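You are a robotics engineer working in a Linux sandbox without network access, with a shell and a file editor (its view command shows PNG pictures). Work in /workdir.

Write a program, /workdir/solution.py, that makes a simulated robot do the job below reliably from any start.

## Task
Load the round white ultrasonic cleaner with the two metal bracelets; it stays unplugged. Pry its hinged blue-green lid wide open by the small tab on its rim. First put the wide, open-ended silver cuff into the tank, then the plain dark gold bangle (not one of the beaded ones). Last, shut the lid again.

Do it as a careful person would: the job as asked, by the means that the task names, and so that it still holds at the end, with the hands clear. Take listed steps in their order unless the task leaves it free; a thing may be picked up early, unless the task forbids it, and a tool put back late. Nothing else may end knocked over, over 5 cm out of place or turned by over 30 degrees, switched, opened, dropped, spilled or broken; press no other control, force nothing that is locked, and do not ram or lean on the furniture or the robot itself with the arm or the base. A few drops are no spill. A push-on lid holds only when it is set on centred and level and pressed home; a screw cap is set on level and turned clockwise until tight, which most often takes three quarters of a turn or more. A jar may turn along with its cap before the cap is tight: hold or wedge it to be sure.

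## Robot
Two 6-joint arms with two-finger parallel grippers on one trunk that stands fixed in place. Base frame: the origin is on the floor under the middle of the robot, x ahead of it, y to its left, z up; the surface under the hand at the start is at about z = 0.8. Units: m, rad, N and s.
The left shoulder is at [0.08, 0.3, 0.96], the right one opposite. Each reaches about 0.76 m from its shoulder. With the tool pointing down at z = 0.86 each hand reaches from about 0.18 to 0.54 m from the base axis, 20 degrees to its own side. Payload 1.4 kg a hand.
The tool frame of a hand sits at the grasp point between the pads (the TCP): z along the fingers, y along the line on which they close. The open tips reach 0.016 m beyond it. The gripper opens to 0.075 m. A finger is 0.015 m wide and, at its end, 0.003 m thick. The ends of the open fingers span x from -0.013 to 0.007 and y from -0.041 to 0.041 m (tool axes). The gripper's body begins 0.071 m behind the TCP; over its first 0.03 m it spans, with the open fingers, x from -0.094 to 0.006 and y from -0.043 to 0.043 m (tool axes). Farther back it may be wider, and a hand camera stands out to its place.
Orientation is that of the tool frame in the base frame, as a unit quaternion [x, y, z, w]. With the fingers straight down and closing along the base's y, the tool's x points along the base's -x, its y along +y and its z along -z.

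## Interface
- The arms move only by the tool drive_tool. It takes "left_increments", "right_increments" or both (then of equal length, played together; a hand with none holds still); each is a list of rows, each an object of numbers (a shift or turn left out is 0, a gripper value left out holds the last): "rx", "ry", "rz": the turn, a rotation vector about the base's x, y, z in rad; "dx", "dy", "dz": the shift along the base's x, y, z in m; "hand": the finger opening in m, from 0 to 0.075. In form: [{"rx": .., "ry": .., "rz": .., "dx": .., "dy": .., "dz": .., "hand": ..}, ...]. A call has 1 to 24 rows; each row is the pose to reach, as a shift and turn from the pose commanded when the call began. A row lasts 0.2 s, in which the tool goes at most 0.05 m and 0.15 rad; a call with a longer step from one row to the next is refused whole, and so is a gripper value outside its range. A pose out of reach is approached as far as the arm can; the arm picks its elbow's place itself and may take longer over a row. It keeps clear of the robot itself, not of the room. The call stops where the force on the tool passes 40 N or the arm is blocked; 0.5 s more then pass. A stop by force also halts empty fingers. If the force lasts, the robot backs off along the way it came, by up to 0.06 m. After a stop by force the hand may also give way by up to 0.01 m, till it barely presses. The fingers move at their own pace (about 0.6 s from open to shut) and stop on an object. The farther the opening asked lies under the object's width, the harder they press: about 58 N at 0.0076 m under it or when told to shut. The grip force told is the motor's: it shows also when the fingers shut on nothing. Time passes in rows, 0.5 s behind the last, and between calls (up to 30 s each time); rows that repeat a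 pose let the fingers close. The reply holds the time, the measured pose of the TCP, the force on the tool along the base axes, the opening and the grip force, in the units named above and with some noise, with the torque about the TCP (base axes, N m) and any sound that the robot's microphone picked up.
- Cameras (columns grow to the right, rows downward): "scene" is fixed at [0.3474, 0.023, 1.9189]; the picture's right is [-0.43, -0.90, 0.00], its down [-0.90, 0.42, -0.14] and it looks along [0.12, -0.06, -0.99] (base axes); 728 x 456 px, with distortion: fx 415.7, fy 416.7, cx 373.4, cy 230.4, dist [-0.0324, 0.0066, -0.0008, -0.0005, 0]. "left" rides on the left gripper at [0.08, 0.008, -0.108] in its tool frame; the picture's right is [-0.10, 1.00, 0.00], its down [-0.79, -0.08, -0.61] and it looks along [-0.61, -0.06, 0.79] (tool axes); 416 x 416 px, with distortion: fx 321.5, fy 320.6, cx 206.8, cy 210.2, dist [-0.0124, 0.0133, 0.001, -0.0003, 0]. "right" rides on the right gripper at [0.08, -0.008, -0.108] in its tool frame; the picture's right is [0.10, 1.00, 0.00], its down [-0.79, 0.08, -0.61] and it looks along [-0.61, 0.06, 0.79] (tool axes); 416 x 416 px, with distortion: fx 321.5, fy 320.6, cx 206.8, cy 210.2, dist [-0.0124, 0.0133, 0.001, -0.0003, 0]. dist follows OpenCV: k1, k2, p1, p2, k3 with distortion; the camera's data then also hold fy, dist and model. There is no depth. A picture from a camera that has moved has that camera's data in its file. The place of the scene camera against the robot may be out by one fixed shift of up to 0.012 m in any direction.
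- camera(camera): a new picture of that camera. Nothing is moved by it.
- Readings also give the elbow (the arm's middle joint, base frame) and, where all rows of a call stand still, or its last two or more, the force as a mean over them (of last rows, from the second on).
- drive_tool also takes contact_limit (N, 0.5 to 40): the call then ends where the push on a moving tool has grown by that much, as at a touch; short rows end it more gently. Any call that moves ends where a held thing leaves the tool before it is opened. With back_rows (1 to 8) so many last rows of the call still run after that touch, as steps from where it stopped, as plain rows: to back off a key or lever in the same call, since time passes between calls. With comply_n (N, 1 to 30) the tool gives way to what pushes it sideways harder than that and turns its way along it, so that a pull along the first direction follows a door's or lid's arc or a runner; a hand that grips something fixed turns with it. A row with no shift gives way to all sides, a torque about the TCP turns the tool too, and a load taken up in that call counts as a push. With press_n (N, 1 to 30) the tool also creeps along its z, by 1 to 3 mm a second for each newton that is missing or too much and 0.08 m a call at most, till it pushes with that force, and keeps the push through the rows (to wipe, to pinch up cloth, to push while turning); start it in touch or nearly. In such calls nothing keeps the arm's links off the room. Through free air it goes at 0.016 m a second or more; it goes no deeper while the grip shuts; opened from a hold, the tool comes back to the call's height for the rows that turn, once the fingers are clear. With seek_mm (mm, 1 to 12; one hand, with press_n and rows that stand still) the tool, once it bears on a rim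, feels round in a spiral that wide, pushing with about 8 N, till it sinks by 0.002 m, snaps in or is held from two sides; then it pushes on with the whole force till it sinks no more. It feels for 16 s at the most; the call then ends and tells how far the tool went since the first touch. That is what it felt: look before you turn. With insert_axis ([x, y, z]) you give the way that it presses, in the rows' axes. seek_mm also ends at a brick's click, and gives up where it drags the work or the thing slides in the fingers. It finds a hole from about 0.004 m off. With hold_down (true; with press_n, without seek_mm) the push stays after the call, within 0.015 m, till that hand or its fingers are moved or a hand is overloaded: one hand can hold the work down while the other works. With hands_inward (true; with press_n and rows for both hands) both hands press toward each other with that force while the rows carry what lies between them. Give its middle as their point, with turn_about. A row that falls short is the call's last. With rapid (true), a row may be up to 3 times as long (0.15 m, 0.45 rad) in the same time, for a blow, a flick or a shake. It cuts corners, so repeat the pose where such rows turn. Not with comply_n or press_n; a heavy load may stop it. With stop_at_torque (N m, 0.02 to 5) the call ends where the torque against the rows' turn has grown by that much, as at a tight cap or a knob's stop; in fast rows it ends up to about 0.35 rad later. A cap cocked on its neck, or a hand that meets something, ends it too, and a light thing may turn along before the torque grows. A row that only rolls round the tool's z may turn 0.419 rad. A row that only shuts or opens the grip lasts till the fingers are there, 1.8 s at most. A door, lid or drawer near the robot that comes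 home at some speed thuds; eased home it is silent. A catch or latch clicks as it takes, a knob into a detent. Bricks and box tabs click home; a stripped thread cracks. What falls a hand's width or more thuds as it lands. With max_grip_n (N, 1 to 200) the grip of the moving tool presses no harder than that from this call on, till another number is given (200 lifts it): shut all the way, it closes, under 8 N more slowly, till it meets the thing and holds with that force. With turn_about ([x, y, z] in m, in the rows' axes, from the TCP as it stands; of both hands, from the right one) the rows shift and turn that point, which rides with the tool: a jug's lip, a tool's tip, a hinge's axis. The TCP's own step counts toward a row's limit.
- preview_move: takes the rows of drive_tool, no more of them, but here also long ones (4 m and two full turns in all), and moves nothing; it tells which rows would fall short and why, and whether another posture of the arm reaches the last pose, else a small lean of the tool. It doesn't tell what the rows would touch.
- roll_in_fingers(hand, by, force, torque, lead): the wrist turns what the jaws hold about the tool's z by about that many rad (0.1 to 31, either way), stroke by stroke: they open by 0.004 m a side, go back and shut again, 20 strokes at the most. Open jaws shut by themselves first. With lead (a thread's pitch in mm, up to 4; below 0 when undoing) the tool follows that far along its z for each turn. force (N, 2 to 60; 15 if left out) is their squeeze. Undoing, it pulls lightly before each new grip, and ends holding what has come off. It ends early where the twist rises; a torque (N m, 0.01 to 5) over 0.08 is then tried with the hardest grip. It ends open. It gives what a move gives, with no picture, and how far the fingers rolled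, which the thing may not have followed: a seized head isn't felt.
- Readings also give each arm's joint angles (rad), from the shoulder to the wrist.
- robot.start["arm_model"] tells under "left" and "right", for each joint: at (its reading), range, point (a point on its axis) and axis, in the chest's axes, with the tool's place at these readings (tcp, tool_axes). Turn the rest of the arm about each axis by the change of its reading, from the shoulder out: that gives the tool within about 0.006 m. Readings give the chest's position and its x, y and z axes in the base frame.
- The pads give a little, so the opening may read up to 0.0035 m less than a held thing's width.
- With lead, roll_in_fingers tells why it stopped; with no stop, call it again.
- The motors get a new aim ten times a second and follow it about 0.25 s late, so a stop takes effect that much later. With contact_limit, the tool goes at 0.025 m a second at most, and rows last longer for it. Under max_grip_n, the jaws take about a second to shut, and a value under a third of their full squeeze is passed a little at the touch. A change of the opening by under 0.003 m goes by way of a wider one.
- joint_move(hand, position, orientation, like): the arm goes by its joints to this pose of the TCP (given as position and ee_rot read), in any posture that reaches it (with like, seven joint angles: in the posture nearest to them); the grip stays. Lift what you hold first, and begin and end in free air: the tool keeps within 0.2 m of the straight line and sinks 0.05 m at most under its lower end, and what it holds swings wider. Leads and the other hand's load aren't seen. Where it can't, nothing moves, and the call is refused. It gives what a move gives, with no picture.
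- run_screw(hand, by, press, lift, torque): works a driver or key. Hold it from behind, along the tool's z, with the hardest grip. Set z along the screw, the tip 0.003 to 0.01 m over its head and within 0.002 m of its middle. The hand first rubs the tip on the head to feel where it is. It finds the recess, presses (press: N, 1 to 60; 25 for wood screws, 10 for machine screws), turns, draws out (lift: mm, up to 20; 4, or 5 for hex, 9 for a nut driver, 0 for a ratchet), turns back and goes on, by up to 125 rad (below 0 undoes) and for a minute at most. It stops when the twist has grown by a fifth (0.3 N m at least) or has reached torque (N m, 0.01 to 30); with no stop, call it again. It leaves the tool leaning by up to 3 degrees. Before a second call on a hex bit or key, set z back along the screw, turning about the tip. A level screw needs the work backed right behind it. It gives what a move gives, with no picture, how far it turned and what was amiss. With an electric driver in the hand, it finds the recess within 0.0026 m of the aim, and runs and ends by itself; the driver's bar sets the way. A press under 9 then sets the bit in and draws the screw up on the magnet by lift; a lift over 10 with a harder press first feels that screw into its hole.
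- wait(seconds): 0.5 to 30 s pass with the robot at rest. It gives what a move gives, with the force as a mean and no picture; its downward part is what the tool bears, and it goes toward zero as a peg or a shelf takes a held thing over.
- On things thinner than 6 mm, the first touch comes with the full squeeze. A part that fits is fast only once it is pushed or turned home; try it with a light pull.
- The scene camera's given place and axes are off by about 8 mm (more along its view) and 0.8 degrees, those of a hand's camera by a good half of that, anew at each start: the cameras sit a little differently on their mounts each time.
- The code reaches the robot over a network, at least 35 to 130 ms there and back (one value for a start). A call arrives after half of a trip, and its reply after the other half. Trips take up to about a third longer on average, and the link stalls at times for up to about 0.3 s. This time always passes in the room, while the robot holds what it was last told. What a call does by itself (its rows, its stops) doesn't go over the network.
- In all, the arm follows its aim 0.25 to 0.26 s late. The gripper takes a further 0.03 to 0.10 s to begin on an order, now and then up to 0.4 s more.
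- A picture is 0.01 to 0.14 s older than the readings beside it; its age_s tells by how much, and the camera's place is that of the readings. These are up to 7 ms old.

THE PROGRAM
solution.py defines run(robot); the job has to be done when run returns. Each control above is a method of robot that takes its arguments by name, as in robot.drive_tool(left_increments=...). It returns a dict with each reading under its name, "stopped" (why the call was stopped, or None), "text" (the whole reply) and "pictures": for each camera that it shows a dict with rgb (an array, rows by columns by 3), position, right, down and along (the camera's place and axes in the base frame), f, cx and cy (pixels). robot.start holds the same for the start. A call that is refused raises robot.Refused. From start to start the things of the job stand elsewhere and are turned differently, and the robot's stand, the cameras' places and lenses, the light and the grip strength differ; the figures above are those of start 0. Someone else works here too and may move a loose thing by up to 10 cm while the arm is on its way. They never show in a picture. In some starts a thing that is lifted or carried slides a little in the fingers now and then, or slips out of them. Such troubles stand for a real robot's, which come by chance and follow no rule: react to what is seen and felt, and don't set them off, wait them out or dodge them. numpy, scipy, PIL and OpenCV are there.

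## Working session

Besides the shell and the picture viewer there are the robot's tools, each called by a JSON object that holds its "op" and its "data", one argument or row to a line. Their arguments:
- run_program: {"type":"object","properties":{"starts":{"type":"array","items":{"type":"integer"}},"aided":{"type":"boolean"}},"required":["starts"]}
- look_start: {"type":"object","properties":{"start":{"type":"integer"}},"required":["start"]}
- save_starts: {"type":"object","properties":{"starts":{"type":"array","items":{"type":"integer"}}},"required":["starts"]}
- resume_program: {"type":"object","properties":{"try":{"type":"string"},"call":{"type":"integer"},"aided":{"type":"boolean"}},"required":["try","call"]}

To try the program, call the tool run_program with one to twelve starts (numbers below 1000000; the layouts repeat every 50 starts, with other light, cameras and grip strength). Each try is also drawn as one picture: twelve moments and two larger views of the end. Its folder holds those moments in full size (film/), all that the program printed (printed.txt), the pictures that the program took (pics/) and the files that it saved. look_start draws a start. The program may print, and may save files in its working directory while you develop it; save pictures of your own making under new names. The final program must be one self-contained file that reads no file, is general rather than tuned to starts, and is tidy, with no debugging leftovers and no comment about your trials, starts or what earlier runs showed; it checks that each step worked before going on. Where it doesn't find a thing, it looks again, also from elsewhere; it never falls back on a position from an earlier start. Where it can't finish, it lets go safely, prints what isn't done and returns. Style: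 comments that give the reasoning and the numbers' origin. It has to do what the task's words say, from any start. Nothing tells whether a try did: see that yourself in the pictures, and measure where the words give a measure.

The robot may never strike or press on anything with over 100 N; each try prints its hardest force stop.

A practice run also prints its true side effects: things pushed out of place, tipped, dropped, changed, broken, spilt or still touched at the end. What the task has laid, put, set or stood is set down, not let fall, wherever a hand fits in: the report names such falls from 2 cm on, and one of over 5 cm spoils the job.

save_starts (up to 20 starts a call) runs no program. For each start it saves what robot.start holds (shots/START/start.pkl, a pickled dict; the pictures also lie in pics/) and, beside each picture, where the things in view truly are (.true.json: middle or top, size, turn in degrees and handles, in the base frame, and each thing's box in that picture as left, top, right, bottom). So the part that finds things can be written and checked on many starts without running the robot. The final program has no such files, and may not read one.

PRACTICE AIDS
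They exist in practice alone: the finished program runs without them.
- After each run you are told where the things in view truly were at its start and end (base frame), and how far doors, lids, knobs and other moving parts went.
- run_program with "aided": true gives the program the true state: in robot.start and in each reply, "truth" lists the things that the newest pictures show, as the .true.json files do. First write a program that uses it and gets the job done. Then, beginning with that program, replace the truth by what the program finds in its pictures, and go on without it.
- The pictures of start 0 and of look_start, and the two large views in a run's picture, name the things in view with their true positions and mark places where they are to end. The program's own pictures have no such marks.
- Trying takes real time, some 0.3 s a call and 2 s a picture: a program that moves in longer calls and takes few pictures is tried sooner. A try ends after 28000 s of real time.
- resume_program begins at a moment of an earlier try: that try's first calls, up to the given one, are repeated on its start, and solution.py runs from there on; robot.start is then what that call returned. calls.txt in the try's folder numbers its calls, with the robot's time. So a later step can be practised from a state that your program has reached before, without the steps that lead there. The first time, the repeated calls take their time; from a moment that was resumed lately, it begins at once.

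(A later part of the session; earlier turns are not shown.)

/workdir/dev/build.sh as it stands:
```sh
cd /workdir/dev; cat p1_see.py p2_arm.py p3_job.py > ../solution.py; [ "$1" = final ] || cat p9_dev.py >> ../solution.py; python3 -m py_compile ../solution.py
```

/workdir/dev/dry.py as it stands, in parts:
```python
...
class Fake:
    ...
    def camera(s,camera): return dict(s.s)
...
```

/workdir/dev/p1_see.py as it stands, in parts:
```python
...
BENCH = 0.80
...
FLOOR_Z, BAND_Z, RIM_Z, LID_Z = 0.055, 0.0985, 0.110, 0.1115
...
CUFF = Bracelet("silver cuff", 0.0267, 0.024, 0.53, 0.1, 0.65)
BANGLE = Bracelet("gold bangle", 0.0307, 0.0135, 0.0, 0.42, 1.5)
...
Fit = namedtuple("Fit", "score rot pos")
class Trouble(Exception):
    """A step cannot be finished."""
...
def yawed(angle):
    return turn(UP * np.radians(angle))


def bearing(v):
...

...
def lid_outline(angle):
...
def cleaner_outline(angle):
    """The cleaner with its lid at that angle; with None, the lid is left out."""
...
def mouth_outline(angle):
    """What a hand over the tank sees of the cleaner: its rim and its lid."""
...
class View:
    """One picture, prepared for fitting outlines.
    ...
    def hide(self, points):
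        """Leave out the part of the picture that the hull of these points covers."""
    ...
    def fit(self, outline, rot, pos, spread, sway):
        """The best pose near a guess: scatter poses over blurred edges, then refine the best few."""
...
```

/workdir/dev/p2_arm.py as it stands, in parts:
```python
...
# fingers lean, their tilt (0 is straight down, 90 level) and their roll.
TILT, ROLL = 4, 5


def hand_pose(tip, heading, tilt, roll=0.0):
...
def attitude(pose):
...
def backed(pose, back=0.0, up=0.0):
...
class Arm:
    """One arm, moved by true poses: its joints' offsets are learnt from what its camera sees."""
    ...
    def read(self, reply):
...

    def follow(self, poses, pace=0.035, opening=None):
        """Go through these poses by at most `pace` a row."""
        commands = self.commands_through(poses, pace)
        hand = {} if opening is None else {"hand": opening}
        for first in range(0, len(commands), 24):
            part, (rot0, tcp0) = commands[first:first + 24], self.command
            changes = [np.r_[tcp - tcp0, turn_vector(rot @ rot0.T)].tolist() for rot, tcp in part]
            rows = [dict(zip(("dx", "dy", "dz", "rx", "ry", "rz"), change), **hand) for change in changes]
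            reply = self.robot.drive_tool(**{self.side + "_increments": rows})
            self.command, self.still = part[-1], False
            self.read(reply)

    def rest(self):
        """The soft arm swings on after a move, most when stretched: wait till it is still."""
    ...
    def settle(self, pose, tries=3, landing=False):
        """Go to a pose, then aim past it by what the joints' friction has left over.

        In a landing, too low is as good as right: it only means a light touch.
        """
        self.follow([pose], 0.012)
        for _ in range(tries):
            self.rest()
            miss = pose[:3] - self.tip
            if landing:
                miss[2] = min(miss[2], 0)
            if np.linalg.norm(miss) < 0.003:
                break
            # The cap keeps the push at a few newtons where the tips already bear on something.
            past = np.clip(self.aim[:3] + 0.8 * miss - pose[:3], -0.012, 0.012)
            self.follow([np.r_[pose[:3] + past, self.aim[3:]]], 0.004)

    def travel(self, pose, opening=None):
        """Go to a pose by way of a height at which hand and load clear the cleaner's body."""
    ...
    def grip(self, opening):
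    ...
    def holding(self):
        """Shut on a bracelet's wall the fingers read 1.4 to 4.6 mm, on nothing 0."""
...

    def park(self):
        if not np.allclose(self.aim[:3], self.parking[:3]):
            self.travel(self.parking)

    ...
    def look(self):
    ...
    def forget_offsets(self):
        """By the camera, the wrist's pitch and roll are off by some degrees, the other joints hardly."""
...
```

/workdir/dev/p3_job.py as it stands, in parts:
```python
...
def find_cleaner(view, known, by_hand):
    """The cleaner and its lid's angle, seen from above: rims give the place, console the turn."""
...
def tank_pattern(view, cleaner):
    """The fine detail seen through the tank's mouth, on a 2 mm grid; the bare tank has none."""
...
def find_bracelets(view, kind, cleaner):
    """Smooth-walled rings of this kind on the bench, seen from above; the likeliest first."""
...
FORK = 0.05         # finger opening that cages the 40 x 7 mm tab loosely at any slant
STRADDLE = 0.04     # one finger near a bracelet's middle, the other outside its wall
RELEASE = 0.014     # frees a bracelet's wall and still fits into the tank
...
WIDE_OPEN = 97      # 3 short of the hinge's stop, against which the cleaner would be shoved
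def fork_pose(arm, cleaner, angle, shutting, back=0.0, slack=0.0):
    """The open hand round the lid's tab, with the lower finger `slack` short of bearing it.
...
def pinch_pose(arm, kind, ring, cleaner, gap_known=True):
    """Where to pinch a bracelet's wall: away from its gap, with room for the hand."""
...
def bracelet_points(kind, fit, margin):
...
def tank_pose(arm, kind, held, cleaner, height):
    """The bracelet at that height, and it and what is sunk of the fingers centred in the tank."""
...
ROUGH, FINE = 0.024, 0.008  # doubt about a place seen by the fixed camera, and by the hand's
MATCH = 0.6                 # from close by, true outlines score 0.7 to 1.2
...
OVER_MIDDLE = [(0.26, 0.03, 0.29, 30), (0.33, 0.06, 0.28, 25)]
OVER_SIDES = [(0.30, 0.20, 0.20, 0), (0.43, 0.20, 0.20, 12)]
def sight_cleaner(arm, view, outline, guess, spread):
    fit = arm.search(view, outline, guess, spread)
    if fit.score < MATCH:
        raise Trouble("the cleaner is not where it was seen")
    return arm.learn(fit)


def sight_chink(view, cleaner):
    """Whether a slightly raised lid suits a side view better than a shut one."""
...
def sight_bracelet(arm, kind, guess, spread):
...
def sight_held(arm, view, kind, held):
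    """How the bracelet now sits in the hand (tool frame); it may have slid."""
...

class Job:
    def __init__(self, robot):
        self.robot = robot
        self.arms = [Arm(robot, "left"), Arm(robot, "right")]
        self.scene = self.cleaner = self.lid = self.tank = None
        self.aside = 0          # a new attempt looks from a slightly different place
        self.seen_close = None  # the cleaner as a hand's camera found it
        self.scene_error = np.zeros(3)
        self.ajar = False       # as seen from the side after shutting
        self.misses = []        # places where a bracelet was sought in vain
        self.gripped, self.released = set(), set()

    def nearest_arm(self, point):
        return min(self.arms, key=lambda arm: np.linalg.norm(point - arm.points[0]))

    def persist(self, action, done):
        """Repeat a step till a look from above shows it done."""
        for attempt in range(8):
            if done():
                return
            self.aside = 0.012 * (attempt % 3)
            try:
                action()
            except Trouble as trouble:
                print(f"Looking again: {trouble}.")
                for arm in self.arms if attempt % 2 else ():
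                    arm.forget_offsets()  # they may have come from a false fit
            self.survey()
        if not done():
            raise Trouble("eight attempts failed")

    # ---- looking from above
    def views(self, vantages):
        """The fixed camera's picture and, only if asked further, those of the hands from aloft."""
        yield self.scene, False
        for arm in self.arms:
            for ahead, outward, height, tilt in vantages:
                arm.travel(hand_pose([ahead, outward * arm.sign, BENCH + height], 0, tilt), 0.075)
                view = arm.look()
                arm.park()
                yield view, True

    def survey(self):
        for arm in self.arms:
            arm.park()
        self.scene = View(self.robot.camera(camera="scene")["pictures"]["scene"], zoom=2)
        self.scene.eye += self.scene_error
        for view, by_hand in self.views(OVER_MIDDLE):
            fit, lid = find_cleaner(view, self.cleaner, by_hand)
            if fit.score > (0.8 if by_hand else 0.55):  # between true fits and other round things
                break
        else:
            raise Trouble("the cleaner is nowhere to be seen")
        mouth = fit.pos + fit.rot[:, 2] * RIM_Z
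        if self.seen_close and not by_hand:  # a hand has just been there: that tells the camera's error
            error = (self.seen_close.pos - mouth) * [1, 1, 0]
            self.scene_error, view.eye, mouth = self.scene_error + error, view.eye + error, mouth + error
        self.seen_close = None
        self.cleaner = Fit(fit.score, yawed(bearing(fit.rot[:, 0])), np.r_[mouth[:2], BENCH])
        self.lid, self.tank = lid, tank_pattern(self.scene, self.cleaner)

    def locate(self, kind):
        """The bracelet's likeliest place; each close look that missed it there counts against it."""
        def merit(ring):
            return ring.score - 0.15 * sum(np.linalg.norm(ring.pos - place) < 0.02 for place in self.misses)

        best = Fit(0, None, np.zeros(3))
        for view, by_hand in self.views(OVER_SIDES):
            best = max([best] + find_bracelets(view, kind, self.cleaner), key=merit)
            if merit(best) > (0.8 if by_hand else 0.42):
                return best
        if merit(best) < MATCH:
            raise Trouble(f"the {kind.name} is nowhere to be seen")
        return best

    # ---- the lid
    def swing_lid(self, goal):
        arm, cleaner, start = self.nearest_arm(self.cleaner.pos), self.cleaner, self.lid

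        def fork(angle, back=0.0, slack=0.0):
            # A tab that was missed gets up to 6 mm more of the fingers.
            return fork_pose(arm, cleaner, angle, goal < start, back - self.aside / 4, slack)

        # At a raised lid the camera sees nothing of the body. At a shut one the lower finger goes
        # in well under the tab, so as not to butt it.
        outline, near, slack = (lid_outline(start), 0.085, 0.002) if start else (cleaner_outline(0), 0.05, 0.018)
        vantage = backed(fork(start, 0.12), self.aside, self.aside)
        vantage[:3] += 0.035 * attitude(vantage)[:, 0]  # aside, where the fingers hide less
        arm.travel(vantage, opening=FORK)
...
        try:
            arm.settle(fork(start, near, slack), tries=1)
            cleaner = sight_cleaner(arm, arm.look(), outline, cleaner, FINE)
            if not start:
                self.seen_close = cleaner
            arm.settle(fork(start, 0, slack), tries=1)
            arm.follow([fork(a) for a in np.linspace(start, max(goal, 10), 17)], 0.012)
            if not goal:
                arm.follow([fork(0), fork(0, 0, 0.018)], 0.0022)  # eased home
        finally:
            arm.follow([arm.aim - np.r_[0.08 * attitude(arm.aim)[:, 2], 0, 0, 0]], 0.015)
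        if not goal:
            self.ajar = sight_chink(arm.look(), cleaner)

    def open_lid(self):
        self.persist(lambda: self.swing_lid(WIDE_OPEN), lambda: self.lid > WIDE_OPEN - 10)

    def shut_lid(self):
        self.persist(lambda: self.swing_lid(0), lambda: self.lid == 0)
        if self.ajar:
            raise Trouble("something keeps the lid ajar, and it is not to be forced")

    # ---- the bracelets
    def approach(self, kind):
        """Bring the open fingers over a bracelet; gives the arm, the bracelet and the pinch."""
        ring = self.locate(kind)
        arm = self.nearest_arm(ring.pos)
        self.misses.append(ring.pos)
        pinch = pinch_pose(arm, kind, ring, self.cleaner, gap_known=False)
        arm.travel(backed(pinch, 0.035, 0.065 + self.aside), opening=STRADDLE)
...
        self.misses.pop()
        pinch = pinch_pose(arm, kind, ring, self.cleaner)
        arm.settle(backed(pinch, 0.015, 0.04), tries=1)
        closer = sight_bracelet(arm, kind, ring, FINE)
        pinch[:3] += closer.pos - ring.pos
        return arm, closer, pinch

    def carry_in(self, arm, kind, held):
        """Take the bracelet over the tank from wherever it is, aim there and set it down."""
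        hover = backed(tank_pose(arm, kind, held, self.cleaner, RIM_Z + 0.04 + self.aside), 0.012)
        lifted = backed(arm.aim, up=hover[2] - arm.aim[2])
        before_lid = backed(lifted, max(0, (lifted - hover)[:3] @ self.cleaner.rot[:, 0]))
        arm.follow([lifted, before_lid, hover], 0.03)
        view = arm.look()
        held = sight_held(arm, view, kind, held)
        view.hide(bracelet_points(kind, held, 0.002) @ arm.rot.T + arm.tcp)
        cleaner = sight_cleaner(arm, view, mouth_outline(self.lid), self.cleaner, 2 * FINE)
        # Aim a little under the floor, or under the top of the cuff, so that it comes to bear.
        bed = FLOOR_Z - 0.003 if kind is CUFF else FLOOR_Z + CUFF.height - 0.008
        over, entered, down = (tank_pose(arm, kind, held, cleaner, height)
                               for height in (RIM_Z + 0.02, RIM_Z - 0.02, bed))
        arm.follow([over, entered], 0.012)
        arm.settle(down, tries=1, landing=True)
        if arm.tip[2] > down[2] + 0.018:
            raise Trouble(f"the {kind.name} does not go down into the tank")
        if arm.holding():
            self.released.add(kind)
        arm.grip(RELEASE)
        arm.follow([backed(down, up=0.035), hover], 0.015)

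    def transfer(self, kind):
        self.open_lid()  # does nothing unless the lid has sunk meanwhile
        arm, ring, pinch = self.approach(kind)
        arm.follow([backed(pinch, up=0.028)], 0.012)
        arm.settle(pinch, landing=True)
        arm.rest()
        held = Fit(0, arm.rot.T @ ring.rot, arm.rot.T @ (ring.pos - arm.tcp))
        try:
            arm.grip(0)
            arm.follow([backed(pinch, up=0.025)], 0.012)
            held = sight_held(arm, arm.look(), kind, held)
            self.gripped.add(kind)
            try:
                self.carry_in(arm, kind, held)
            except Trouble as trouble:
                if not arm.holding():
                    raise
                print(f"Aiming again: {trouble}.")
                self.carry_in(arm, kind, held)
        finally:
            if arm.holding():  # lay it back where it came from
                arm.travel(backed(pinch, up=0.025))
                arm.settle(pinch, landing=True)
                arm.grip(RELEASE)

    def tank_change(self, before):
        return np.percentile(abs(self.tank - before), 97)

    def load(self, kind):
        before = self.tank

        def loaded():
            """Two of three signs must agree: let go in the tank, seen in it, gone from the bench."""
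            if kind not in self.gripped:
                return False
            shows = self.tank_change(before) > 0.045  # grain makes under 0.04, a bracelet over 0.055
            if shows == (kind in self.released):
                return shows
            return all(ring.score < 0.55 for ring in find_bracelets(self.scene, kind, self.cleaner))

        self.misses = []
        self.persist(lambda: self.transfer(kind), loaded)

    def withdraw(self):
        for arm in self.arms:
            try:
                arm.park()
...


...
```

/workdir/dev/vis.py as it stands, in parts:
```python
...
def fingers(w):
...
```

```bash
cd /workdir/dev; python3 - <<'E'
s=open('p3_job.py').read()
a=s.index('class Job:')
s=s[:a]+'''class Job:
    def __init__(self, robot):
        self.robot = robot
        self.arms = [Arm(robot, "left"), Arm(robot, "right")]
        self.scene = self.cleaner = self.lid = self.tank = None  # as of the last survey
        self.seen_close = None          # the cleaner as a hand's camera has just found it
        self.scene_error = np.zeros(3)  # by how much the fixed camera disagreed with that
        self.aside = 0                  # a new attempt looks from a slightly different place
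        self.misses = []                # places where a bracelet was sought in vain
        self.pinch = None               # where the bracelet in hand was taken from
        self.brought = False            # whether it got as far as over the tank
        self.ajar = False               # the lid as seen from the side after shutting

    def nearest_arm(self, point):
        return min(self.arms, key=lambda arm: np.linalg.norm(point - arm.points[0]))

    def persist(self, action, done):
        """Repeat a step till a look from above shows it done."""
        for attempt in range(8):
            if done():
                return
            self.aside = 0.012 * (attempt % 3)
            try:
                action()
            except Trouble as trouble:
                print(f"Looking again: {trouble}.")
                if attempt % 2:
                    for arm in self.arms:
                        arm.forget_offsets()  # they may have come from a false fit
            self.survey()
        if not done():
            raise Trouble("eight attempts failed")

    def withdraw(self):
        """Lay back what a hand still holds, and take both hands out of the way."""
        for arm in self.arms:
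            for _ in range(3):
                try:
                    if arm.holding():
                        arm.travel(backed(self.pinch, up=0.025))
                        arm.settle(self.pinch, landing=True)
                        arm.grip(RELEASE)
                    arm.park()
                    break
                except (Trouble, self.robot.Refused) as trouble:
                    print(f"The {arm.side} hand was held up: {trouble}.")

    # ---- looking from above
    def views(self, vantages):
        """The fixed camera's picture and, only if asked further, those of the hands."""
        yield self.scene, False
        for arm, (ahead, outward, height, tilt) in product(self.arms, vantages):
            vantage = hand_pose([ahead, outward * arm.sign, BENCH + height], 0, tilt)
            arm.travel(vantage, opening=0.075)
            view = arm.look()
            arm.park()
            yield view, True

    def survey(self):
        """With the hands clear, find the cleaner, its lid's angle and the look of its tank."""
        self.withdraw()
        self.scene = View(self.robot.camera(camera="scene")["pictures"]["scene"], zoom=2)
        self.scene.eye += self.scene_error
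        for view, by_hand in self.views(OVER_MIDDLE):
            fit, self.lid = find_cleaner(view, self.cleaner, by_hand)
            if fit.score > (0.8 if by_hand else 0.55):  # between true fits and other round things
                break
        else:
            raise Trouble("the cleaner is nowhere to be seen")
        mouth = fit.pos + fit.rot[:, 2] * RIM_Z
        if self.seen_close and not by_hand:
            error = (self.seen_close.pos - mouth) * [1, 1, 0]
            self.scene_error += error
            self.scene.eye += error
            mouth += error
        self.seen_close = None
        self.cleaner = Fit(fit.score, yawed(bearing(fit.rot[:, 0])), np.r_[mouth[:2], BENCH])
        self.tank = tank_pattern(self.scene, self.cleaner)

    def locate(self, kind):
        """The bracelet's likeliest place; each close look that missed it there counts against it."""
        def merit(ring):
            return ring.score - 0.15 * sum(np.linalg.norm(ring.pos - p) < 0.02 for p in self.misses)

        best = Fit(0, None, np.zeros(3))
        for view, by_hand in self.views(OVER_SIDES):
            best = max([best] + find_bracelets(view, kind, self.cleaner), key=merit)
            if merit(best) > (0.8 if by_hand else 0.42):  # from afar it is only 25 pixels wide
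                return best
        if merit(best) < MATCH:
            raise Trouble(f"the {kind.name} is nowhere to be seen lying flat")
        return best

    # ---- the lid
    def swing_lid(self, goal):
        """Take the tab between the open fingers and lead it round the hinge to that angle."""
        arm, cleaner, start = self.nearest_arm(self.cleaner.pos), self.cleaner, self.lid

        def fork(angle, back=0.0, slack=0.0):
            # A tab that was missed gets up to 6 mm more of the fingers.
            return fork_pose(arm, cleaner, angle, goal < start, back - self.aside / 4, slack)

        if start:  # at a raised lid the camera sees nothing of the body
            outline, near, slack = lid_outline(start), 0.085, 0.002
        else:      # at a shut one the lower finger goes in well under the tab, not to butt it
            outline, near, slack = cleaner_outline(0), 0.05, 0.018
        vantage = backed(fork(start, 0.12), self.aside, self.aside)
        vantage[:3] += 0.035 * attitude(vantage)[:, 0]  # to the side, where the fingers hide less
        arm.travel(vantage, opening=FORK)
        cleaner = sight_cleaner(arm, arm.look(), outline, cleaner, ROUGH + self.aside)
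        try:
            arm.settle(fork(start, near, slack), tries=1)
            cleaner = sight_cleaner(arm, arm.look(), outline, cleaner, FINE)
            if not start:
                self.seen_close = cleaner
            arm.settle(fork(start, 0, slack), tries=1)
            arm.follow([fork(a) for a in np.linspace(start, max(goal, 10), 17)], SLOW)
            if not goal:
                arm.follow([fork(0), fork(0, 0, 0.018)], 0.0022)  # eased home at 1 cm a second
        finally:
            arm.follow([arm.aim - np.r_[0.08 * attitude(arm.aim)[:, 2], 0, 0, 0]], SLOW)
        if not goal:
            self.ajar = sight_chink(arm.look(), cleaner)

    def open_lid(self):
        self.persist(lambda: self.swing_lid(WIDE_OPEN), lambda: self.lid > WIDE_OPEN - 10)

    def shut_lid(self):
        self.persist(lambda: self.swing_lid(0), lambda: self.lid == 0)
        if self.ajar:
            raise Trouble("something keeps the lid ajar, and it is not to be forced")

    # ---- the bracelets
    def pick_up(self, kind):
        """Pinch a bracelet's wall and lift it; gives the arm, and its pose in the tool frame."""
        ring = self.locate(kind)
        arm = self.nearest_arm(ring.pos)
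        self.misses.append(ring.pos)  # until the close look has confirmed it
        pinch = pinch_pose(arm, kind, ring, self.cleaner, gap_known=False)
        arm.travel(backed(pinch, 0.035, 0.065 + self.aside), opening=STRADDLE)
        ring = sight_bracelet(arm, kind, ring, ROUGH + self.aside / 2)
        self.misses.pop()
        pinch = pinch_pose(arm, kind, ring, self.cleaner)
        arm.settle(backed(pinch, 0.015, 0.04), tries=1)
        closer = sight_bracelet(arm, kind, ring, FINE)
        pinch[:3] += closer.pos - ring.pos

        arm.follow([backed(pinch, up=0.028)], SLOW)  # the tips just clear the taller wall
        arm.settle(pinch, landing=True)
        arm.rest()
        held, self.pinch, self.brought = arm.in_hand(closer), pinch, False
        arm.grip(0)
        arm.follow([backed(pinch, up=0.025)], SLOW)
        return arm, sight_held(arm, arm.look(), kind, held)

    def carry_in(self, arm, kind, held):
        """Take the bracelet over the tank from wherever it is, aim there and set it down."""
        hover = backed(tank_pose(arm, kind, held, self.cleaner, RIM_Z + 0.04 + self.aside), 0.012)
        lifted = backed(arm.aim, up=hover[2] - arm.aim[2])
        before_lid = backed(lifted, max(0, (lifted - hover)[:3] @ self.cleaner.rot[:, 0]))
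        arm.follow([lifted, before_lid, hover], 0.03)
        view = arm.look()
        held = sight_held(arm, view, kind, held)
        view.hide(bracelet_points(kind, held, 0.002) @ arm.rot.T + arm.tcp)
        cleaner = sight_cleaner(arm, view, mouth_outline(self.lid), self.cleaner, 2 * FINE)
        self.brought = True
        # Aim a little under the floor, or under the top of the cuff, so that it comes to bear.
        bed = FLOOR_Z - 0.003 if kind is CUFF else FLOOR_Z + CUFF.height - 0.008
        over, entered, down = (tank_pose(arm, kind, held, cleaner, height)
                               for height in (RIM_Z + 0.02, RIM_Z - 0.02, bed))
        arm.follow([over, entered], SLOW)
        arm.settle(down, tries=1, landing=True)
        if arm.tip[2] > down[2] + 0.018:  # caught on the rim it would be 4 cm too high
            raise Trouble(f"the {kind.name} does not go down into the tank")
        arm.grip(RELEASE)
        arm.follow([backed(down, up=0.035), hover], SLOW)

    def transfer(self, kind):
        if self.lid <= WIDE_OPEN - 10:  # it has sunk meanwhile
            self.open_lid()
        arm, held = self.pick_up(kind)
        try:
            self.carry_in(arm, kind, held)
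        except Trouble as trouble:
            if not arm.holding():
                raise
            print(f"Aiming again: {trouble}.")
            self.carry_in(arm, kind, held)

    def tank_change(self, before):
        return np.percentile(abs(self.tank - before), 97)  # a rim covers few of the pixels

    def load(self, kind):
        before, self.misses, self.pinch = self.tank, [], None

        def loaded():
            """Two of three signs must agree: brought to the tank, seen in it, gone from the bench."""
            if self.pinch is None:
                return False
            shows = self.tank_change(before) > 0.045  # grain makes under 0.04
            if shows == self.brought:
                return shows
            return all(ring.score < 0.55 for ring in find_bracelets(self.scene, kind, self.cleaner))

        self.persist(lambda: self.transfer(kind), loaded)


def run(robot):
    job = Job(robot)
    steps = [("find the cleaner", job.survey),
             ("open the lid", job.open_lid),
             ("put the silver cuff in", lambda: job.load(CUFF)),
             ("put the gold bangle in", lambda: job.load(BANGLE)),
             ("shut the lid", job.shut_lid)]
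    for number, (_, step) in enumerate(steps):
        try:
            step()
        except (Trouble, robot.Refused) as trouble:
            job.withdraw()
            left_undone = ", ".join(name for name, _ in steps[number:])
            print(f"Giving up: {trouble}. Not done: {left_undone}.")
            return
    print("Both bracelets are in the tank and the lid is shut.")
'''
s=s.replace('''    if fit.score < MATCH:
        return held
    return Fit(fit.score, arm.rot.T @ fit.rot, arm.rot.T @ (fit.pos - arm.tcp))
''','''    return arm.in_hand(fit) if fit.score > MATCH else held
''')
open('p3_job.py','w').write(s)
s=open('p2_arm.py').read()
s=s.replace('''TILT, ROLL = 4, 5
''','''TILT, ROLL = 4, 5
BRISK, SLOW = 0.035, 0.012  # the way made in a row of 0.2 s: in free air, and near things
''').replace('pace=0.035','pace=BRISK').replace('self.follow([pose], 0.012)','self.follow([pose], SLOW)')
s=s.replace('''    def park(self):''','''    def in_hand(self, fit):
        """The same pose in the tool frame."""
        return Fit(fit.score, self.rot.T @ fit.rot, self.rot.T @ (fit.pos - self.tcp))

    def park(self):''')
open('p2_arm.py','w').write(s)
E
sh build.sh final; awk 'length>100{print FILENAME":"FNR": "$0}' p1_see.py p2_arm.py p3_job.py; python3 -m pyflakes ../solution.py
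```

```text
p1_see.py:236:         self.axes = np.array([picture[k] for k in ("right", "down", "along")]) if axes is None else axes
p1_see.py:239:         self.lens = np.array([[zoom, 0, (zoom - 1) / 2], [0, zoom, (zoom - 1) / 2], [0, 0, 1]]) @ lens
p1_see.py:241:         maps = cv2.initUndistortRectifyMap(lens, np.array(picture.get("dist", [0] * 5), float), None,
p1_see.py:243:         self.rgb = cv2.remap(picture["rgb"], *maps, cv2.INTER_CUBIC, borderMode=cv2.BORDER_REPLICATE)
p1_see.py:274:         return cv2.remap(image, flat, None, cv2.INTER_LINEAR).reshape(pixels.shape[:-1] + image.shape[2:])
p1_see.py:299:     def refine(self, outline, rot, pos, spread, sway, reaches=(8, 6, 5, 4, 3, 3, 2, 2, 2), about=None):
p1_see.py:310:             found = self.support(pixels[:, None] + steps[:, None] * normals[:, None], normals[:, None])
p1_see.py:325:         """The best pose near a guess: scatter poses over blurred edges, then refine the best few."""
p1_see.py:332:         for copies, shift, swing, blur in ((16000, 1.0, 1.0, 7), (20, 0.2, 0.4, 5), (15, 0.1, 0.3, 3)):
p1_see.py:343:             if len(picks) < 10 and all(np.linalg.norm(pixels[i] - pixels[j], axis=1).mean() > 5 for j in picks):
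p1_see.py:353:         scores = np.array([self.support(*self.trace(row[:, None] + edges[:, :3], edges[:, 3:]), blur).mean(1)
p2_arm.py:45:     LAG = np.array([0.002, 0.010, 0.008, 0.005, 0.003, 0.004])  # rad by which friction holds each back
p2_arm.py:112:         """The same with joints that are off by so much. In the start's posture that only turns the hand."""
p2_arm.py:122:             miss, slope = weights * np.r_[pose[:3] - tip, turn_vector(goal @ rot.T)], weights * slope
p2_arm.py:160:             # Keep to a row's limits, and slow down where a stretched elbow would have to whip round.
p2_arm.py:163:             commands += [(turn(swing * i / n) @ rot0, tcp0 + shift * i / n) for i in range(1, n + 1)]
p2_arm.py:173:             rows = [dict(zip(("dx", "dy", "dz", "rx", "ry", "rz"), change), **hand) for change in changes]
p2_arm.py:244:         """By the camera, the wrist's pitch and roll are off by some degrees, the other joints hardly."""
p2_arm.py:251:             tip, rot, _ = self.corrected(self.reading, self.offsets + np.radians([0, 0, 0, droop, 0, 0]))
p2_arm.py:253:             fits.append(view.fit(outline, seeming @ guess.rot, self.tip + seeming @ (guess.pos - tip),
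p2_arm.py:258:         """A standing thing that seems to lean or float shows the joints' offsets. Gives its true pose."""
p2_arm.py:262:         slope = weights * (self.forward(self.reading)[2][:, 2:5] - self.home_slope[:, 2:] * [1, 0, 0])
p2_arm.py:268:         # What lean remains is taken out about the fingertips, so that their way to the thing is right.
p3_job.py:49:     fine, coarse = (cv2.GaussianBlur(bright * inside, (0, 0), s) / (cv2.GaussianBlur(inside, (0, 0), s) + 1e-6)
p3_job.py:82:             bare = np.mean((bright > -0.55) & (np.abs(colour).max(0) < 0.15))  # bench, lit or shaded
p3_job.py:105:     # The hand's error changes along the arc, so the finger's 12 mm of hold grow to 17 on the way up.
p3_job.py:140:             tip = ring.pos + kind.radius * level(heading + side) + 0.004 * level(heading) + 0.3 * kind.height * UP
p3_job.py:146:             from_gap = abs(wrapped(heading + side - bearing(ring.rot[:, 0]))) if kind.gap and gap_known else 180
p3_job.py:148:             faults = [(0.035 - room) / 0.015, (100 - from_gap) / 25, (pose[TILT] - CARRY_TILT) / 8, abs(swing) / 60]
p3_job.py:168:     ring, berth = ((bracelet_points(kind, held, margin) - TIP) @ attitude(pose).T for margin in (0, 0.008))
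p3_job.py:222:     fit = view.fit(bracelet_outline(kind), arm.rot @ held.rot, arm.tcp + arm.rot @ held.pos, 0.005, 7)
p3_job.py:306:         """The bracelet's likeliest place; each close look that missed it there counts against it."""
p3_job.py:422:             """Two of three signs must agree: brought to the tank, seen in it, gone from the bench."""
python3.13: No module named pyflakes
```

```bash
cd /workdir/dev; cat build.sh; wc -l p1_see.py p2_arm.py p3_job.py p9_dev.py; cat p1_see.py
```

```text
cd /workdir/dev; cat p1_see.py p2_arm.py p3_job.py > ../solution.py; [ "$1" = final ] || cat p9_dev.py >> ../solution.py; python3 -m py_compile ../solution.py
  375 p1_see.py
  270 p2_arm.py
  448 p3_job.py
   53 p9_dev.py
 1146 total
"""Load the ultrasonic cleaner: pry the lid open, put in cuff and bangle, shut the lid.

The fixed camera tells where things are to about 2 cm, and the arms' readings are off by up
to 1.5 cm, while the lid's tab stands out by only 2 cm. So each contact is aimed with the
hand's own camera, from close by and in the posture of the contact: the known outline of the
thing is fitted to the picture's edges, which gives its place against the fingertips.

Lengths are in m and angles in degrees, unless said otherwise.
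"""
from collections import namedtuple
from itertools import combinations, product

import cv2
import numpy as np
from scipy.ndimage import maximum_filter
from scipy.spatial.transform import Rotation

# ------------------------------------------------------------------------------ the things
# Sizes were measured by fitting the outlines below to pictures taken from many sides.
BENCH = 0.80

# The cleaner's frame: origin on the bench under the tank's middle, x toward the hinge.
BODY_R, TANK_R = 0.0765, 0.064
FLOOR_Z, BAND_Z, RIM_Z, LID_Z = 0.055, 0.0985, 0.110, 0.1115
HINGE = np.array([0.085, 0, 0.115])
TAB = ([-0.097, -0.020, 0.1115], [-0.0725, 0.020, 0.1185])      # boxes: low and high corner
KNUCKLE = ([0.075, -0.019, 0.1115], [0.090, 0.019, 0.119])
CONSOLE = ([-0.1215, -0.053, 0.0005], [-0.0735, 0.053, 0.052])  # carries the start key
KEY, KEY_R = np.array([-0.100, 0, 0.0555]), 0.0085
DISPLAY = [(-0.1215, y, z) for y, z in
           ((-0.025, 0.0235), (0.025, 0.0235), (0.025, 0.041), (-0.025, 0.041))]
TAB_END = HINGE[0] - TAB[0][0]                                  # from the hinge

# A bracelet lying flat: radius in the middle of its wall, height, half the angle of its gap
# (rad), and generous bounds for its colour's warmth from close by (silver 0.35, gold 0.75).
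# Its frame has the origin under its middle and x through the gap.
Bracelet = namedtuple("Bracelet", "name radius height gap coolest warmest")
CUFF = Bracelet("silver cuff", 0.0267, 0.024, 0.53, 0.1, 0.65)
BANGLE = Bracelet("gold bangle", 0.0307, 0.0135, 0.0, 0.42, 1.5)

TIP = np.array([0, 0, 0.016])  # the fingertips in the tool frame
UP = np.array([0.0, 0, 1])

Fit = namedtuple("Fit", "score rot pos")


class Trouble(Exception):
    """A step cannot be finished."""


# -------------------------------------------------------------------------------- geometry
def unit(v):
    return np.asarray(v, float) / np.linalg.norm(v)


def turn(vector):
    """Rotation matrix of a rotation vector (rad)."""
    return cv2.Rodrigues(np.asarray(vector, float))[0]


def turn_vector(rot):
    return Rotation.from_matrix(rot).as_rotvec()


def yawed(angle):
    return turn(UP * np.radians(angle))


def bearing(v):
    return np.degrees(np.arctan2(v[1], v[0]))


def level(angle):
    """The level unit vector of that bearing."""
    return yawed(angle)[:, 0]


def wrapped(angle):
    return (angle + 180) % 360 - 180


def lid_frame(angle):
    """Turn and shift that take the shut lid to this opening, in the cleaner's frame."""
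    rot = turn([0, np.radians(angle), 0])
    return rot, HINGE - rot @ HINGE


# -------------------------------------------------------------------------------- outlines
# An outline is a function of the eye's place in the thing's frame. It gives the edges seen
# from there as rows of a point and the edge's direction at that point.
NO_EDGES = np.zeros((0, 6))


def line(a, b, step):
    a, b = np.asarray(a, float), np.asarray(b, float)
    n = max(1, round(np.linalg.norm(b - a) / step))
    return np.c_[a + np.outer((np.arange(n) + 0.5) / n, b - a), np.tile(unit(b - a), (n, 1))]


def circle(radius, z, n, gap=0.0):
    a = gap + (np.arange(n) + 0.5) / n * 2 * (np.pi - gap)
    c, s = np.cos(a), np.sin(a)
    return np.c_[radius * c, radius * s, np.full(n, z), -s, c, np.zeros(n)]


def moved(edges, rot, pos):
    return np.c_[edges[:, :3] @ rot.T + pos, edges[:, 3:] @ rot.T]


def box_contour(box, eye, step, rounding=0.002):
    """The contour of a rounded box: the edges between a seen and an unseen face."""
    core = np.array(box) + [[rounding], [-rounding]]
    seen = np.array([eye < core[0], eye > core[1]])
    edges = [NO_EDGES]
    for i, j in ((0, 1), (1, 2), (2, 0)):
        for u, v in ((0, 0), (0, 1), (1, 0), (1, 1)):
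            if seen[u, i] != seen[v, j]:
                ends = core.copy()
                ends[:, i], ends[:, j] = core[u, i], core[v, j]
                out = unit(np.cross(ends[1] - ends[0], eye - ends[0]))
                out *= np.sign(out @ (ends[0] - core.mean(0)))
                edges.append(line(*(ends + rounding * out), step))
    return np.vstack(edges)


def flanks(radius, low, high, eye, step, gap=0.0):
    """The two upright contour lines of a cylinder."""
    edges, distance = [NO_EDGES], np.hypot(*eye[:2])
    for side in (-1, 1) if distance > radius else ():
        a = np.arctan2(eye[1], eye[0]) + side * np.arccos(radius / distance)
        if np.cos(a) <= np.cos(gap):
            foot = radius * level(np.degrees(a))
            edges.append(line(foot + low * UP, foot + high * UP, step))
    return np.vstack(edges)


def behind_box(edges, box, eye):
    core = np.array(box) + [[0.002], [-0.002]]  # shrunk, or it would hide its own contour
    cuts = (core[:, None] - edges[:, :3]) / (eye - edges[:, :3] + 1e-12)
    return np.maximum(cuts.min(0).max(1), 0) < cuts.max(0).min(1)


def behind_wall(edges, radius, height, eye, gap=0.0):
    """Which edges an upright round wall hides."""
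    points = edges[:, :3]
    ray = eye - points
    a = (ray[:, :2] ** 2).sum(1) + 1e-12
    b = (points[:, :2] * ray[:, :2]).sum(1)
    root = b * b - a * ((points[:, :2] ** 2).sum(1) - radius ** 2)
    hidden = np.zeros(len(edges), bool)
    for side in (-1, 1):
        along = (side * np.sqrt(np.abs(root)) - b) / a
        x, y, z = (points + along[:, None] * ray).T
        hidden |= (root > 0) & (along > 0) & (z > 0) & (z < height) & (abs(np.arctan2(y, x)) >= gap)
    return hidden


def bracelet_outline(kind):
    radius, height, gap = kind.radius, kind.height, kind.gap

    def outline(eye):
        rims = np.vstack([circle(radius, z, 48, gap) for z in (0, height)])
        # The wall is 1.4 mm thick at its rims and bulges between them. The near half shows
        # its outer face, the far half its inner one.
        near = rims[:, :2] @ eye[:2] > radius ** 2
        rims[:, :2] *= 1 + np.where(near, 0.0007, -0.0007)[:, None] / radius
        edges = [rims, flanks(radius + 0.0018, 0.002, height - 0.002, eye, 0.003, gap)]
        for end in (-gap, gap) if gap else ():
            foot = radius * level(np.degrees(end))
            edges.append(line(foot + 0.001 * UP, foot + (height - 0.001) * UP, 0.003))
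        edges = np.vstack(edges)
        return edges[~behind_wall(edges, radius, height, eye, 1.04 * gap)]
    return outline


def lid_outline(angle):
    rot, pos = lid_frame(angle)
    disc = circle(BODY_R + 0.0005, LID_Z, 80)
    disc = disc[abs(disc[:, 1]) > 0.021]  # tab and knuckle cover the rest

    def outline(eye):
        eye = rot.T @ (eye - pos)
        edges = np.vstack([disc, box_contour(TAB, eye, 0.003), box_contour(KNUCKLE, eye, 0.01)])
        return moved(edges[~behind_box(edges, TAB, eye)], rot, pos)
    return outline


def cleaner_outline(angle):
    """The cleaner with its lid at that angle; with None, the lid is left out."""
    def outline(eye):
        edges = [box_contour(CONSOLE, eye, 0.005, 0.005), flanks(BODY_R, 0.02, BAND_Z, eye, 0.008),
                 moved(circle(KEY_R, 0, 10), np.eye(3), KEY), circle(BODY_R, BAND_Z, 32)]
        if eye[0] < -0.16 and eye[2] < 0.4:  # from in front, not from high above
            edges += [line(DISPLAY[i - 1], DISPLAY[i], 0.007) for i in range(4)]
        if eye[2] > 0.15:  # the tank's mouth also shows through the shut lid
            edges.append(circle(TANK_R, RIM_Z, 32 if angle == 0 else 72))
        if angle != 0:
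            edges.append(circle(BODY_R, RIM_Z, 40))
        if angle is not None:
            edges.append(lid_outline(angle)(eye))
        edges = np.vstack(edges)
        hidden = behind_wall(edges, BODY_R - 0.004, RIM_Z - 0.003, eye)
        return edges[~hidden & ~behind_box(edges, CONSOLE, eye)]
    return outline


def mouth_outline(angle):
    """What a hand over the tank sees of the cleaner: its rim and its lid."""
    def outline(eye):
        edges = cleaner_outline(angle)(eye)
        return edges[(edges[:, 2] > BAND_Z) & (edges[:, 2] < HINGE[2] + 0.11)]
    return outline


def fingers_outline(opening):
    """The ends of both fingers in the tool frame (mm; y counts from the pad's face)."""
    strokes = ([(5, 2.5, 14), (5, 3.6, 10), (5, 7.1, -10), (5, 15.1, -30)],
               [(4, 0.1, 15.7), (-2, 0, 15.5), (-5, -0.5, 14), (-13, -0.5, 1)],
               [(5, 0.4, 16), (5, 0.7, 16), (5, 1.0, 16), (5, 1.3, 16), (5, 1.6, 16)])
    edges = np.vstack([line(a, b, 2) for s in strokes for a, b in zip(s, s[1:])])
    edges[:, :3] = edges[:, :3] / 1000 + [0, opening / 2, 0]
    both = np.vstack([edges, edges * [1, -1, 1, 1, -1, 1]])
    return lambda eye: both


# -------------------------------------------------------------------------------- pictures
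class View:
    """One picture, prepared for fitting outlines.

    A score is the mean agreement of an outline with the picture's edges: about 1 on sharp
    edges of the right direction, and about 0 on plain ground as well as in clutter.
    """

    def __init__(self, picture, eye=None, axes=None, zoom=1):
        self.eye = np.array(picture["position"], float) if eye is None else eye
        self.axes = np.array([picture[k] for k in ("right", "down", "along")]) if axes is None else axes
        lens = np.array([[picture["f"], 0, picture["cx"]],
                         [0, picture.get("fy", picture["f"]), picture["cy"]], [0, 0, 1]])
        self.lens = np.array([[zoom, 0, (zoom - 1) / 2], [0, zoom, (zoom - 1) / 2], [0, 0, 1]]) @ lens
        rows, columns = picture["rgb"].shape[:2]
        maps = cv2.initUndistortRectifyMap(lens, np.array(picture.get("dist", [0] * 5), float), None,
                                           self.lens, (columns * zoom, rows * zoom), cv2.CV_32FC1)
        self.rgb = cv2.remap(picture["rgb"], *maps, cv2.INTER_CUBIC, borderMode=cv2.BORDER_REPLICATE)

        # Logarithms make the edges independent of exposure and colour cast; the 30 keeps the
        # grain of dark parts small.
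        log = cv2.GaussianBlur(np.log(self.rgb.astype("f4") + 30), (0, 0), 1.0)
        red, green, blue = cv2.split(log)
        self.tones = np.dstack([log.mean(2), 2 * (green - red), 1.5 * (green - blue)])
        gx, gy = cv2.Sobel(self.tones, -1, 1, 0) / 8, cv2.Sobel(self.tones, -1, 0, 1) / 8
        # An edge is kept as its doubled direction, so that it doesn't matter which side is the
        # brighter. Slopes under 2 % a pixel fade out as grain, strong ones all count alike.
        energy = cv2.GaussianBlur((gx * gx + gy * gy).sum(2), (0, 0), 2.0) + 0.02 ** 2
        edges = np.dstack([(gx * gx - gy * gy).sum(2), 2 * (gx * gy).sum(2)]) / energy[..., None]
        self.edges = edges / np.sqrt(np.maximum(np.linalg.norm(edges, axis=2, keepdims=True), 1))
        self.free = np.ones(self.rgb.shape[:2], np.uint8)
        self.blurred = {}

    def hide(self, points):
        """Leave out the part of the picture that the hull of these points covers."""
        hull = cv2.convexHull(self.project(points).astype(np.int32))
        cv2.fillConvexPoly(self.free, hull, 0)
        cv2.polylines(self.free, [hull], True, 0, 8)
        self.edges *= self.free[..., None]
        self.blurred = {}

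    def project(self, points):
        q = (points - self.eye) @ (self.lens @ self.axes).T
        return q[..., :2] / np.maximum(q[..., 2:], 1e-3)

    @staticmethod
    def sample(image, pixels):
        flat = np.clip(pixels, -9, 9999).astype("f4").reshape(-1, pixels.shape[-2], 2)
        return cv2.remap(image, flat, None, cv2.INTER_LINEAR).reshape(pixels.shape[:-1] + image.shape[2:])

    def trace(self, points, directions):
        """Where edges lie in the picture, and their normals there."""
        pixels = self.project(points)
        d = self.project(points + 1e-4 * directions) - pixels
        return pixels, d[..., ::-1] * [1, -1] / (np.linalg.norm(d, axis=-1, keepdims=True) + 1e-12)

    def support(self, pixels, normals, blur=0):
        if blur not in self.blurred:
            self.blurred[blur] = cv2.GaussianBlur(self.edges, (0, 0), blur) if blur else self.edges
        found = self.sample(self.blurred[blur], pixels)
        nx, ny = normals[..., 0], normals[..., 1]
        return found[..., 0] * (nx * nx - ny * ny) + found[..., 1] * 2 * nx * ny

    def placed(self, outline, rot, pos):
        edges = moved(outline(rot.T @ (self.eye - pos)), rot, pos)
        return edges[:, :3], edges[:, 3:]

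    def score(self, outline, rot, pos, blur=0):
        pixels, normals = self.trace(*self.placed(outline, rot, pos))
        # A small visible part matches too easily, so it can't earn the full score.
        count = max(self.sample(self.free, pixels).sum(), 0.5 * len(pixels))
        return self.support(pixels, normals, blur).sum() / count

    def refine(self, outline, rot, pos, spread, sway, reaches=(8, 6, 5, 4, 3, 3, 2, 2, 2), about=None):
        """Draw the outline onto the nearest edges, which are sought within fewer and fewer pixels.

        Spread and sway tell how far it is likely to be shifted and turned from the pose `about`.
        """
        rot0, pos0 = about or (rot, pos)
        doubt = np.r_[spread * np.ones(3), np.radians(sway) * np.ones(3)]
        for reach in reaches:
            points, directions = self.placed(outline, rot, pos)
            pixels, normals = self.trace(points, directions)
            steps = np.arange(-2 * reach, 2 * reach + 0.1, 0.5)
            found = self.support(pixels[:, None] + steps[:, None] * normals[:, None], normals[:, None])
            found = found * np.exp(-0.5 * (steps / (1.5 * reach)) ** 2)
            miss = steps[found.argmax(1)]
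            weight = np.clip(found.max(1), 0, 1) ** 2 / (1 + (miss / (0.6 * reach)) ** 2)
            slope = np.stack([((self.project(points + 1e-5 * a) - pixels) * normals).sum(1) / 1e-5
                              for a in np.eye(3)], 1)
            slope = np.c_[slope, np.cross(points - pos, slope)]
            hold = (1.5 * reach / doubt) ** 2
            strayed = np.r_[pos - pos0, turn_vector(rot @ rot0.T)]
            step = np.linalg.solve(slope.T @ (slope * weight[:, None]) + np.diag(hold),
                                   slope.T @ (weight * miss) - hold * strayed)
            rot, pos = turn(step[3:]) @ rot, pos + step[:3]
        return Fit(self.score(outline, rot, pos), rot, pos)

    def fit(self, outline, rot, pos, spread, sway):
        """The best pose near a guess: scatter poses over blurred edges, then refine the best few."""
        dice = np.random.default_rng(0)
        points, directions = self.placed(outline, rot, pos)
        thin = 1 + len(points) // 130
        middle = points.mean(0)
        points, directions = points[::thin] - middle, directions[::thin]
        turns, places = np.eye(3)[None], middle[None]
        for copies, shift, swing, blur in ((16000, 1.0, 1.0, 7), (20, 0.2, 0.4, 5), (15, 0.1, 0.3, 3)):
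            noise = dice.normal(size=(2, copies * len(places), 3))
            swings = Rotation.from_rotvec(noise[0] * np.radians(sway) * swing).as_matrix()
            turns = swings @ turns.repeat(copies, 0)
            places = places.repeat(copies, 0) + noise[1] * spread * shift
            across = turns.transpose(0, 2, 1)
            pixels, normals = self.trace(points @ across + places[:, None], directions @ across)
            best = np.argsort(-self.support(pixels, normals, blur).mean(1))[:300]
            turns, places, pixels = turns[best], places[best], pixels[best]
        picks = []
        for i in range(len(places)):
            if len(picks) < 10 and all(np.linalg.norm(pixels[i] - pixels[j], axis=1).mean() > 5 for j in picks):
                picks.append(i)
        return best_of(self.refine(outline, turns[i] @ rot, places[i] + turns[i] @ (pos - middle),
                                   spread, sway, about=(rot, pos)) for i in picks)

    def scan(self, edges, step, count):
        """The places on the bench, within the arms' reach, where these round edges match best."""
        x, y = np.meshgrid(np.arange(0.26, 0.78, step), np.arange(-0.55, 0.55, step), indexing="ij")
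        grid = np.dstack([x, y, np.full_like(x, BENCH)])
        blur = 0.4 * step * self.lens[0, 0] / (self.eye[2] - BENCH)  # bridges the grid's gaps
        scores = np.array([self.support(*self.trace(row[:, None] + edges[:, :3], edges[:, 3:]), blur).mean(1)
                           for row in grid])
        peaks = (scores == maximum_filter(scores, round(0.045 / step))) & (scores > 0.1)
        return grid[peaks][np.argsort(-scores[peaks])[:count]]

    def tone(self, points):
        """Brightness, green over red and green over blue at these points, as logarithms.

        They count from the white bench, which makes up the picture's brightest quarter.
        """
        tones = self.tones[::8, ::8].reshape(-1, 3)
        bench = np.median(tones[tones[:, 0] >= np.percentile(tones[:, 0], 75)], axis=0)
        return self.sample(self.tones, self.project(points)) - bench


def best_of(fits):
    return max(fits, key=lambda fit: fit.score)


def best_yaw(view, outline, rot, pos, step, blur=0):
    """The turn of a thing about its own upright axis that suits the picture best."""
    return max((rot @ yawed(a) for a in np.arange(0, 360, step)),
               key=lambda r: view.score(outline, r, pos, blur))
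```

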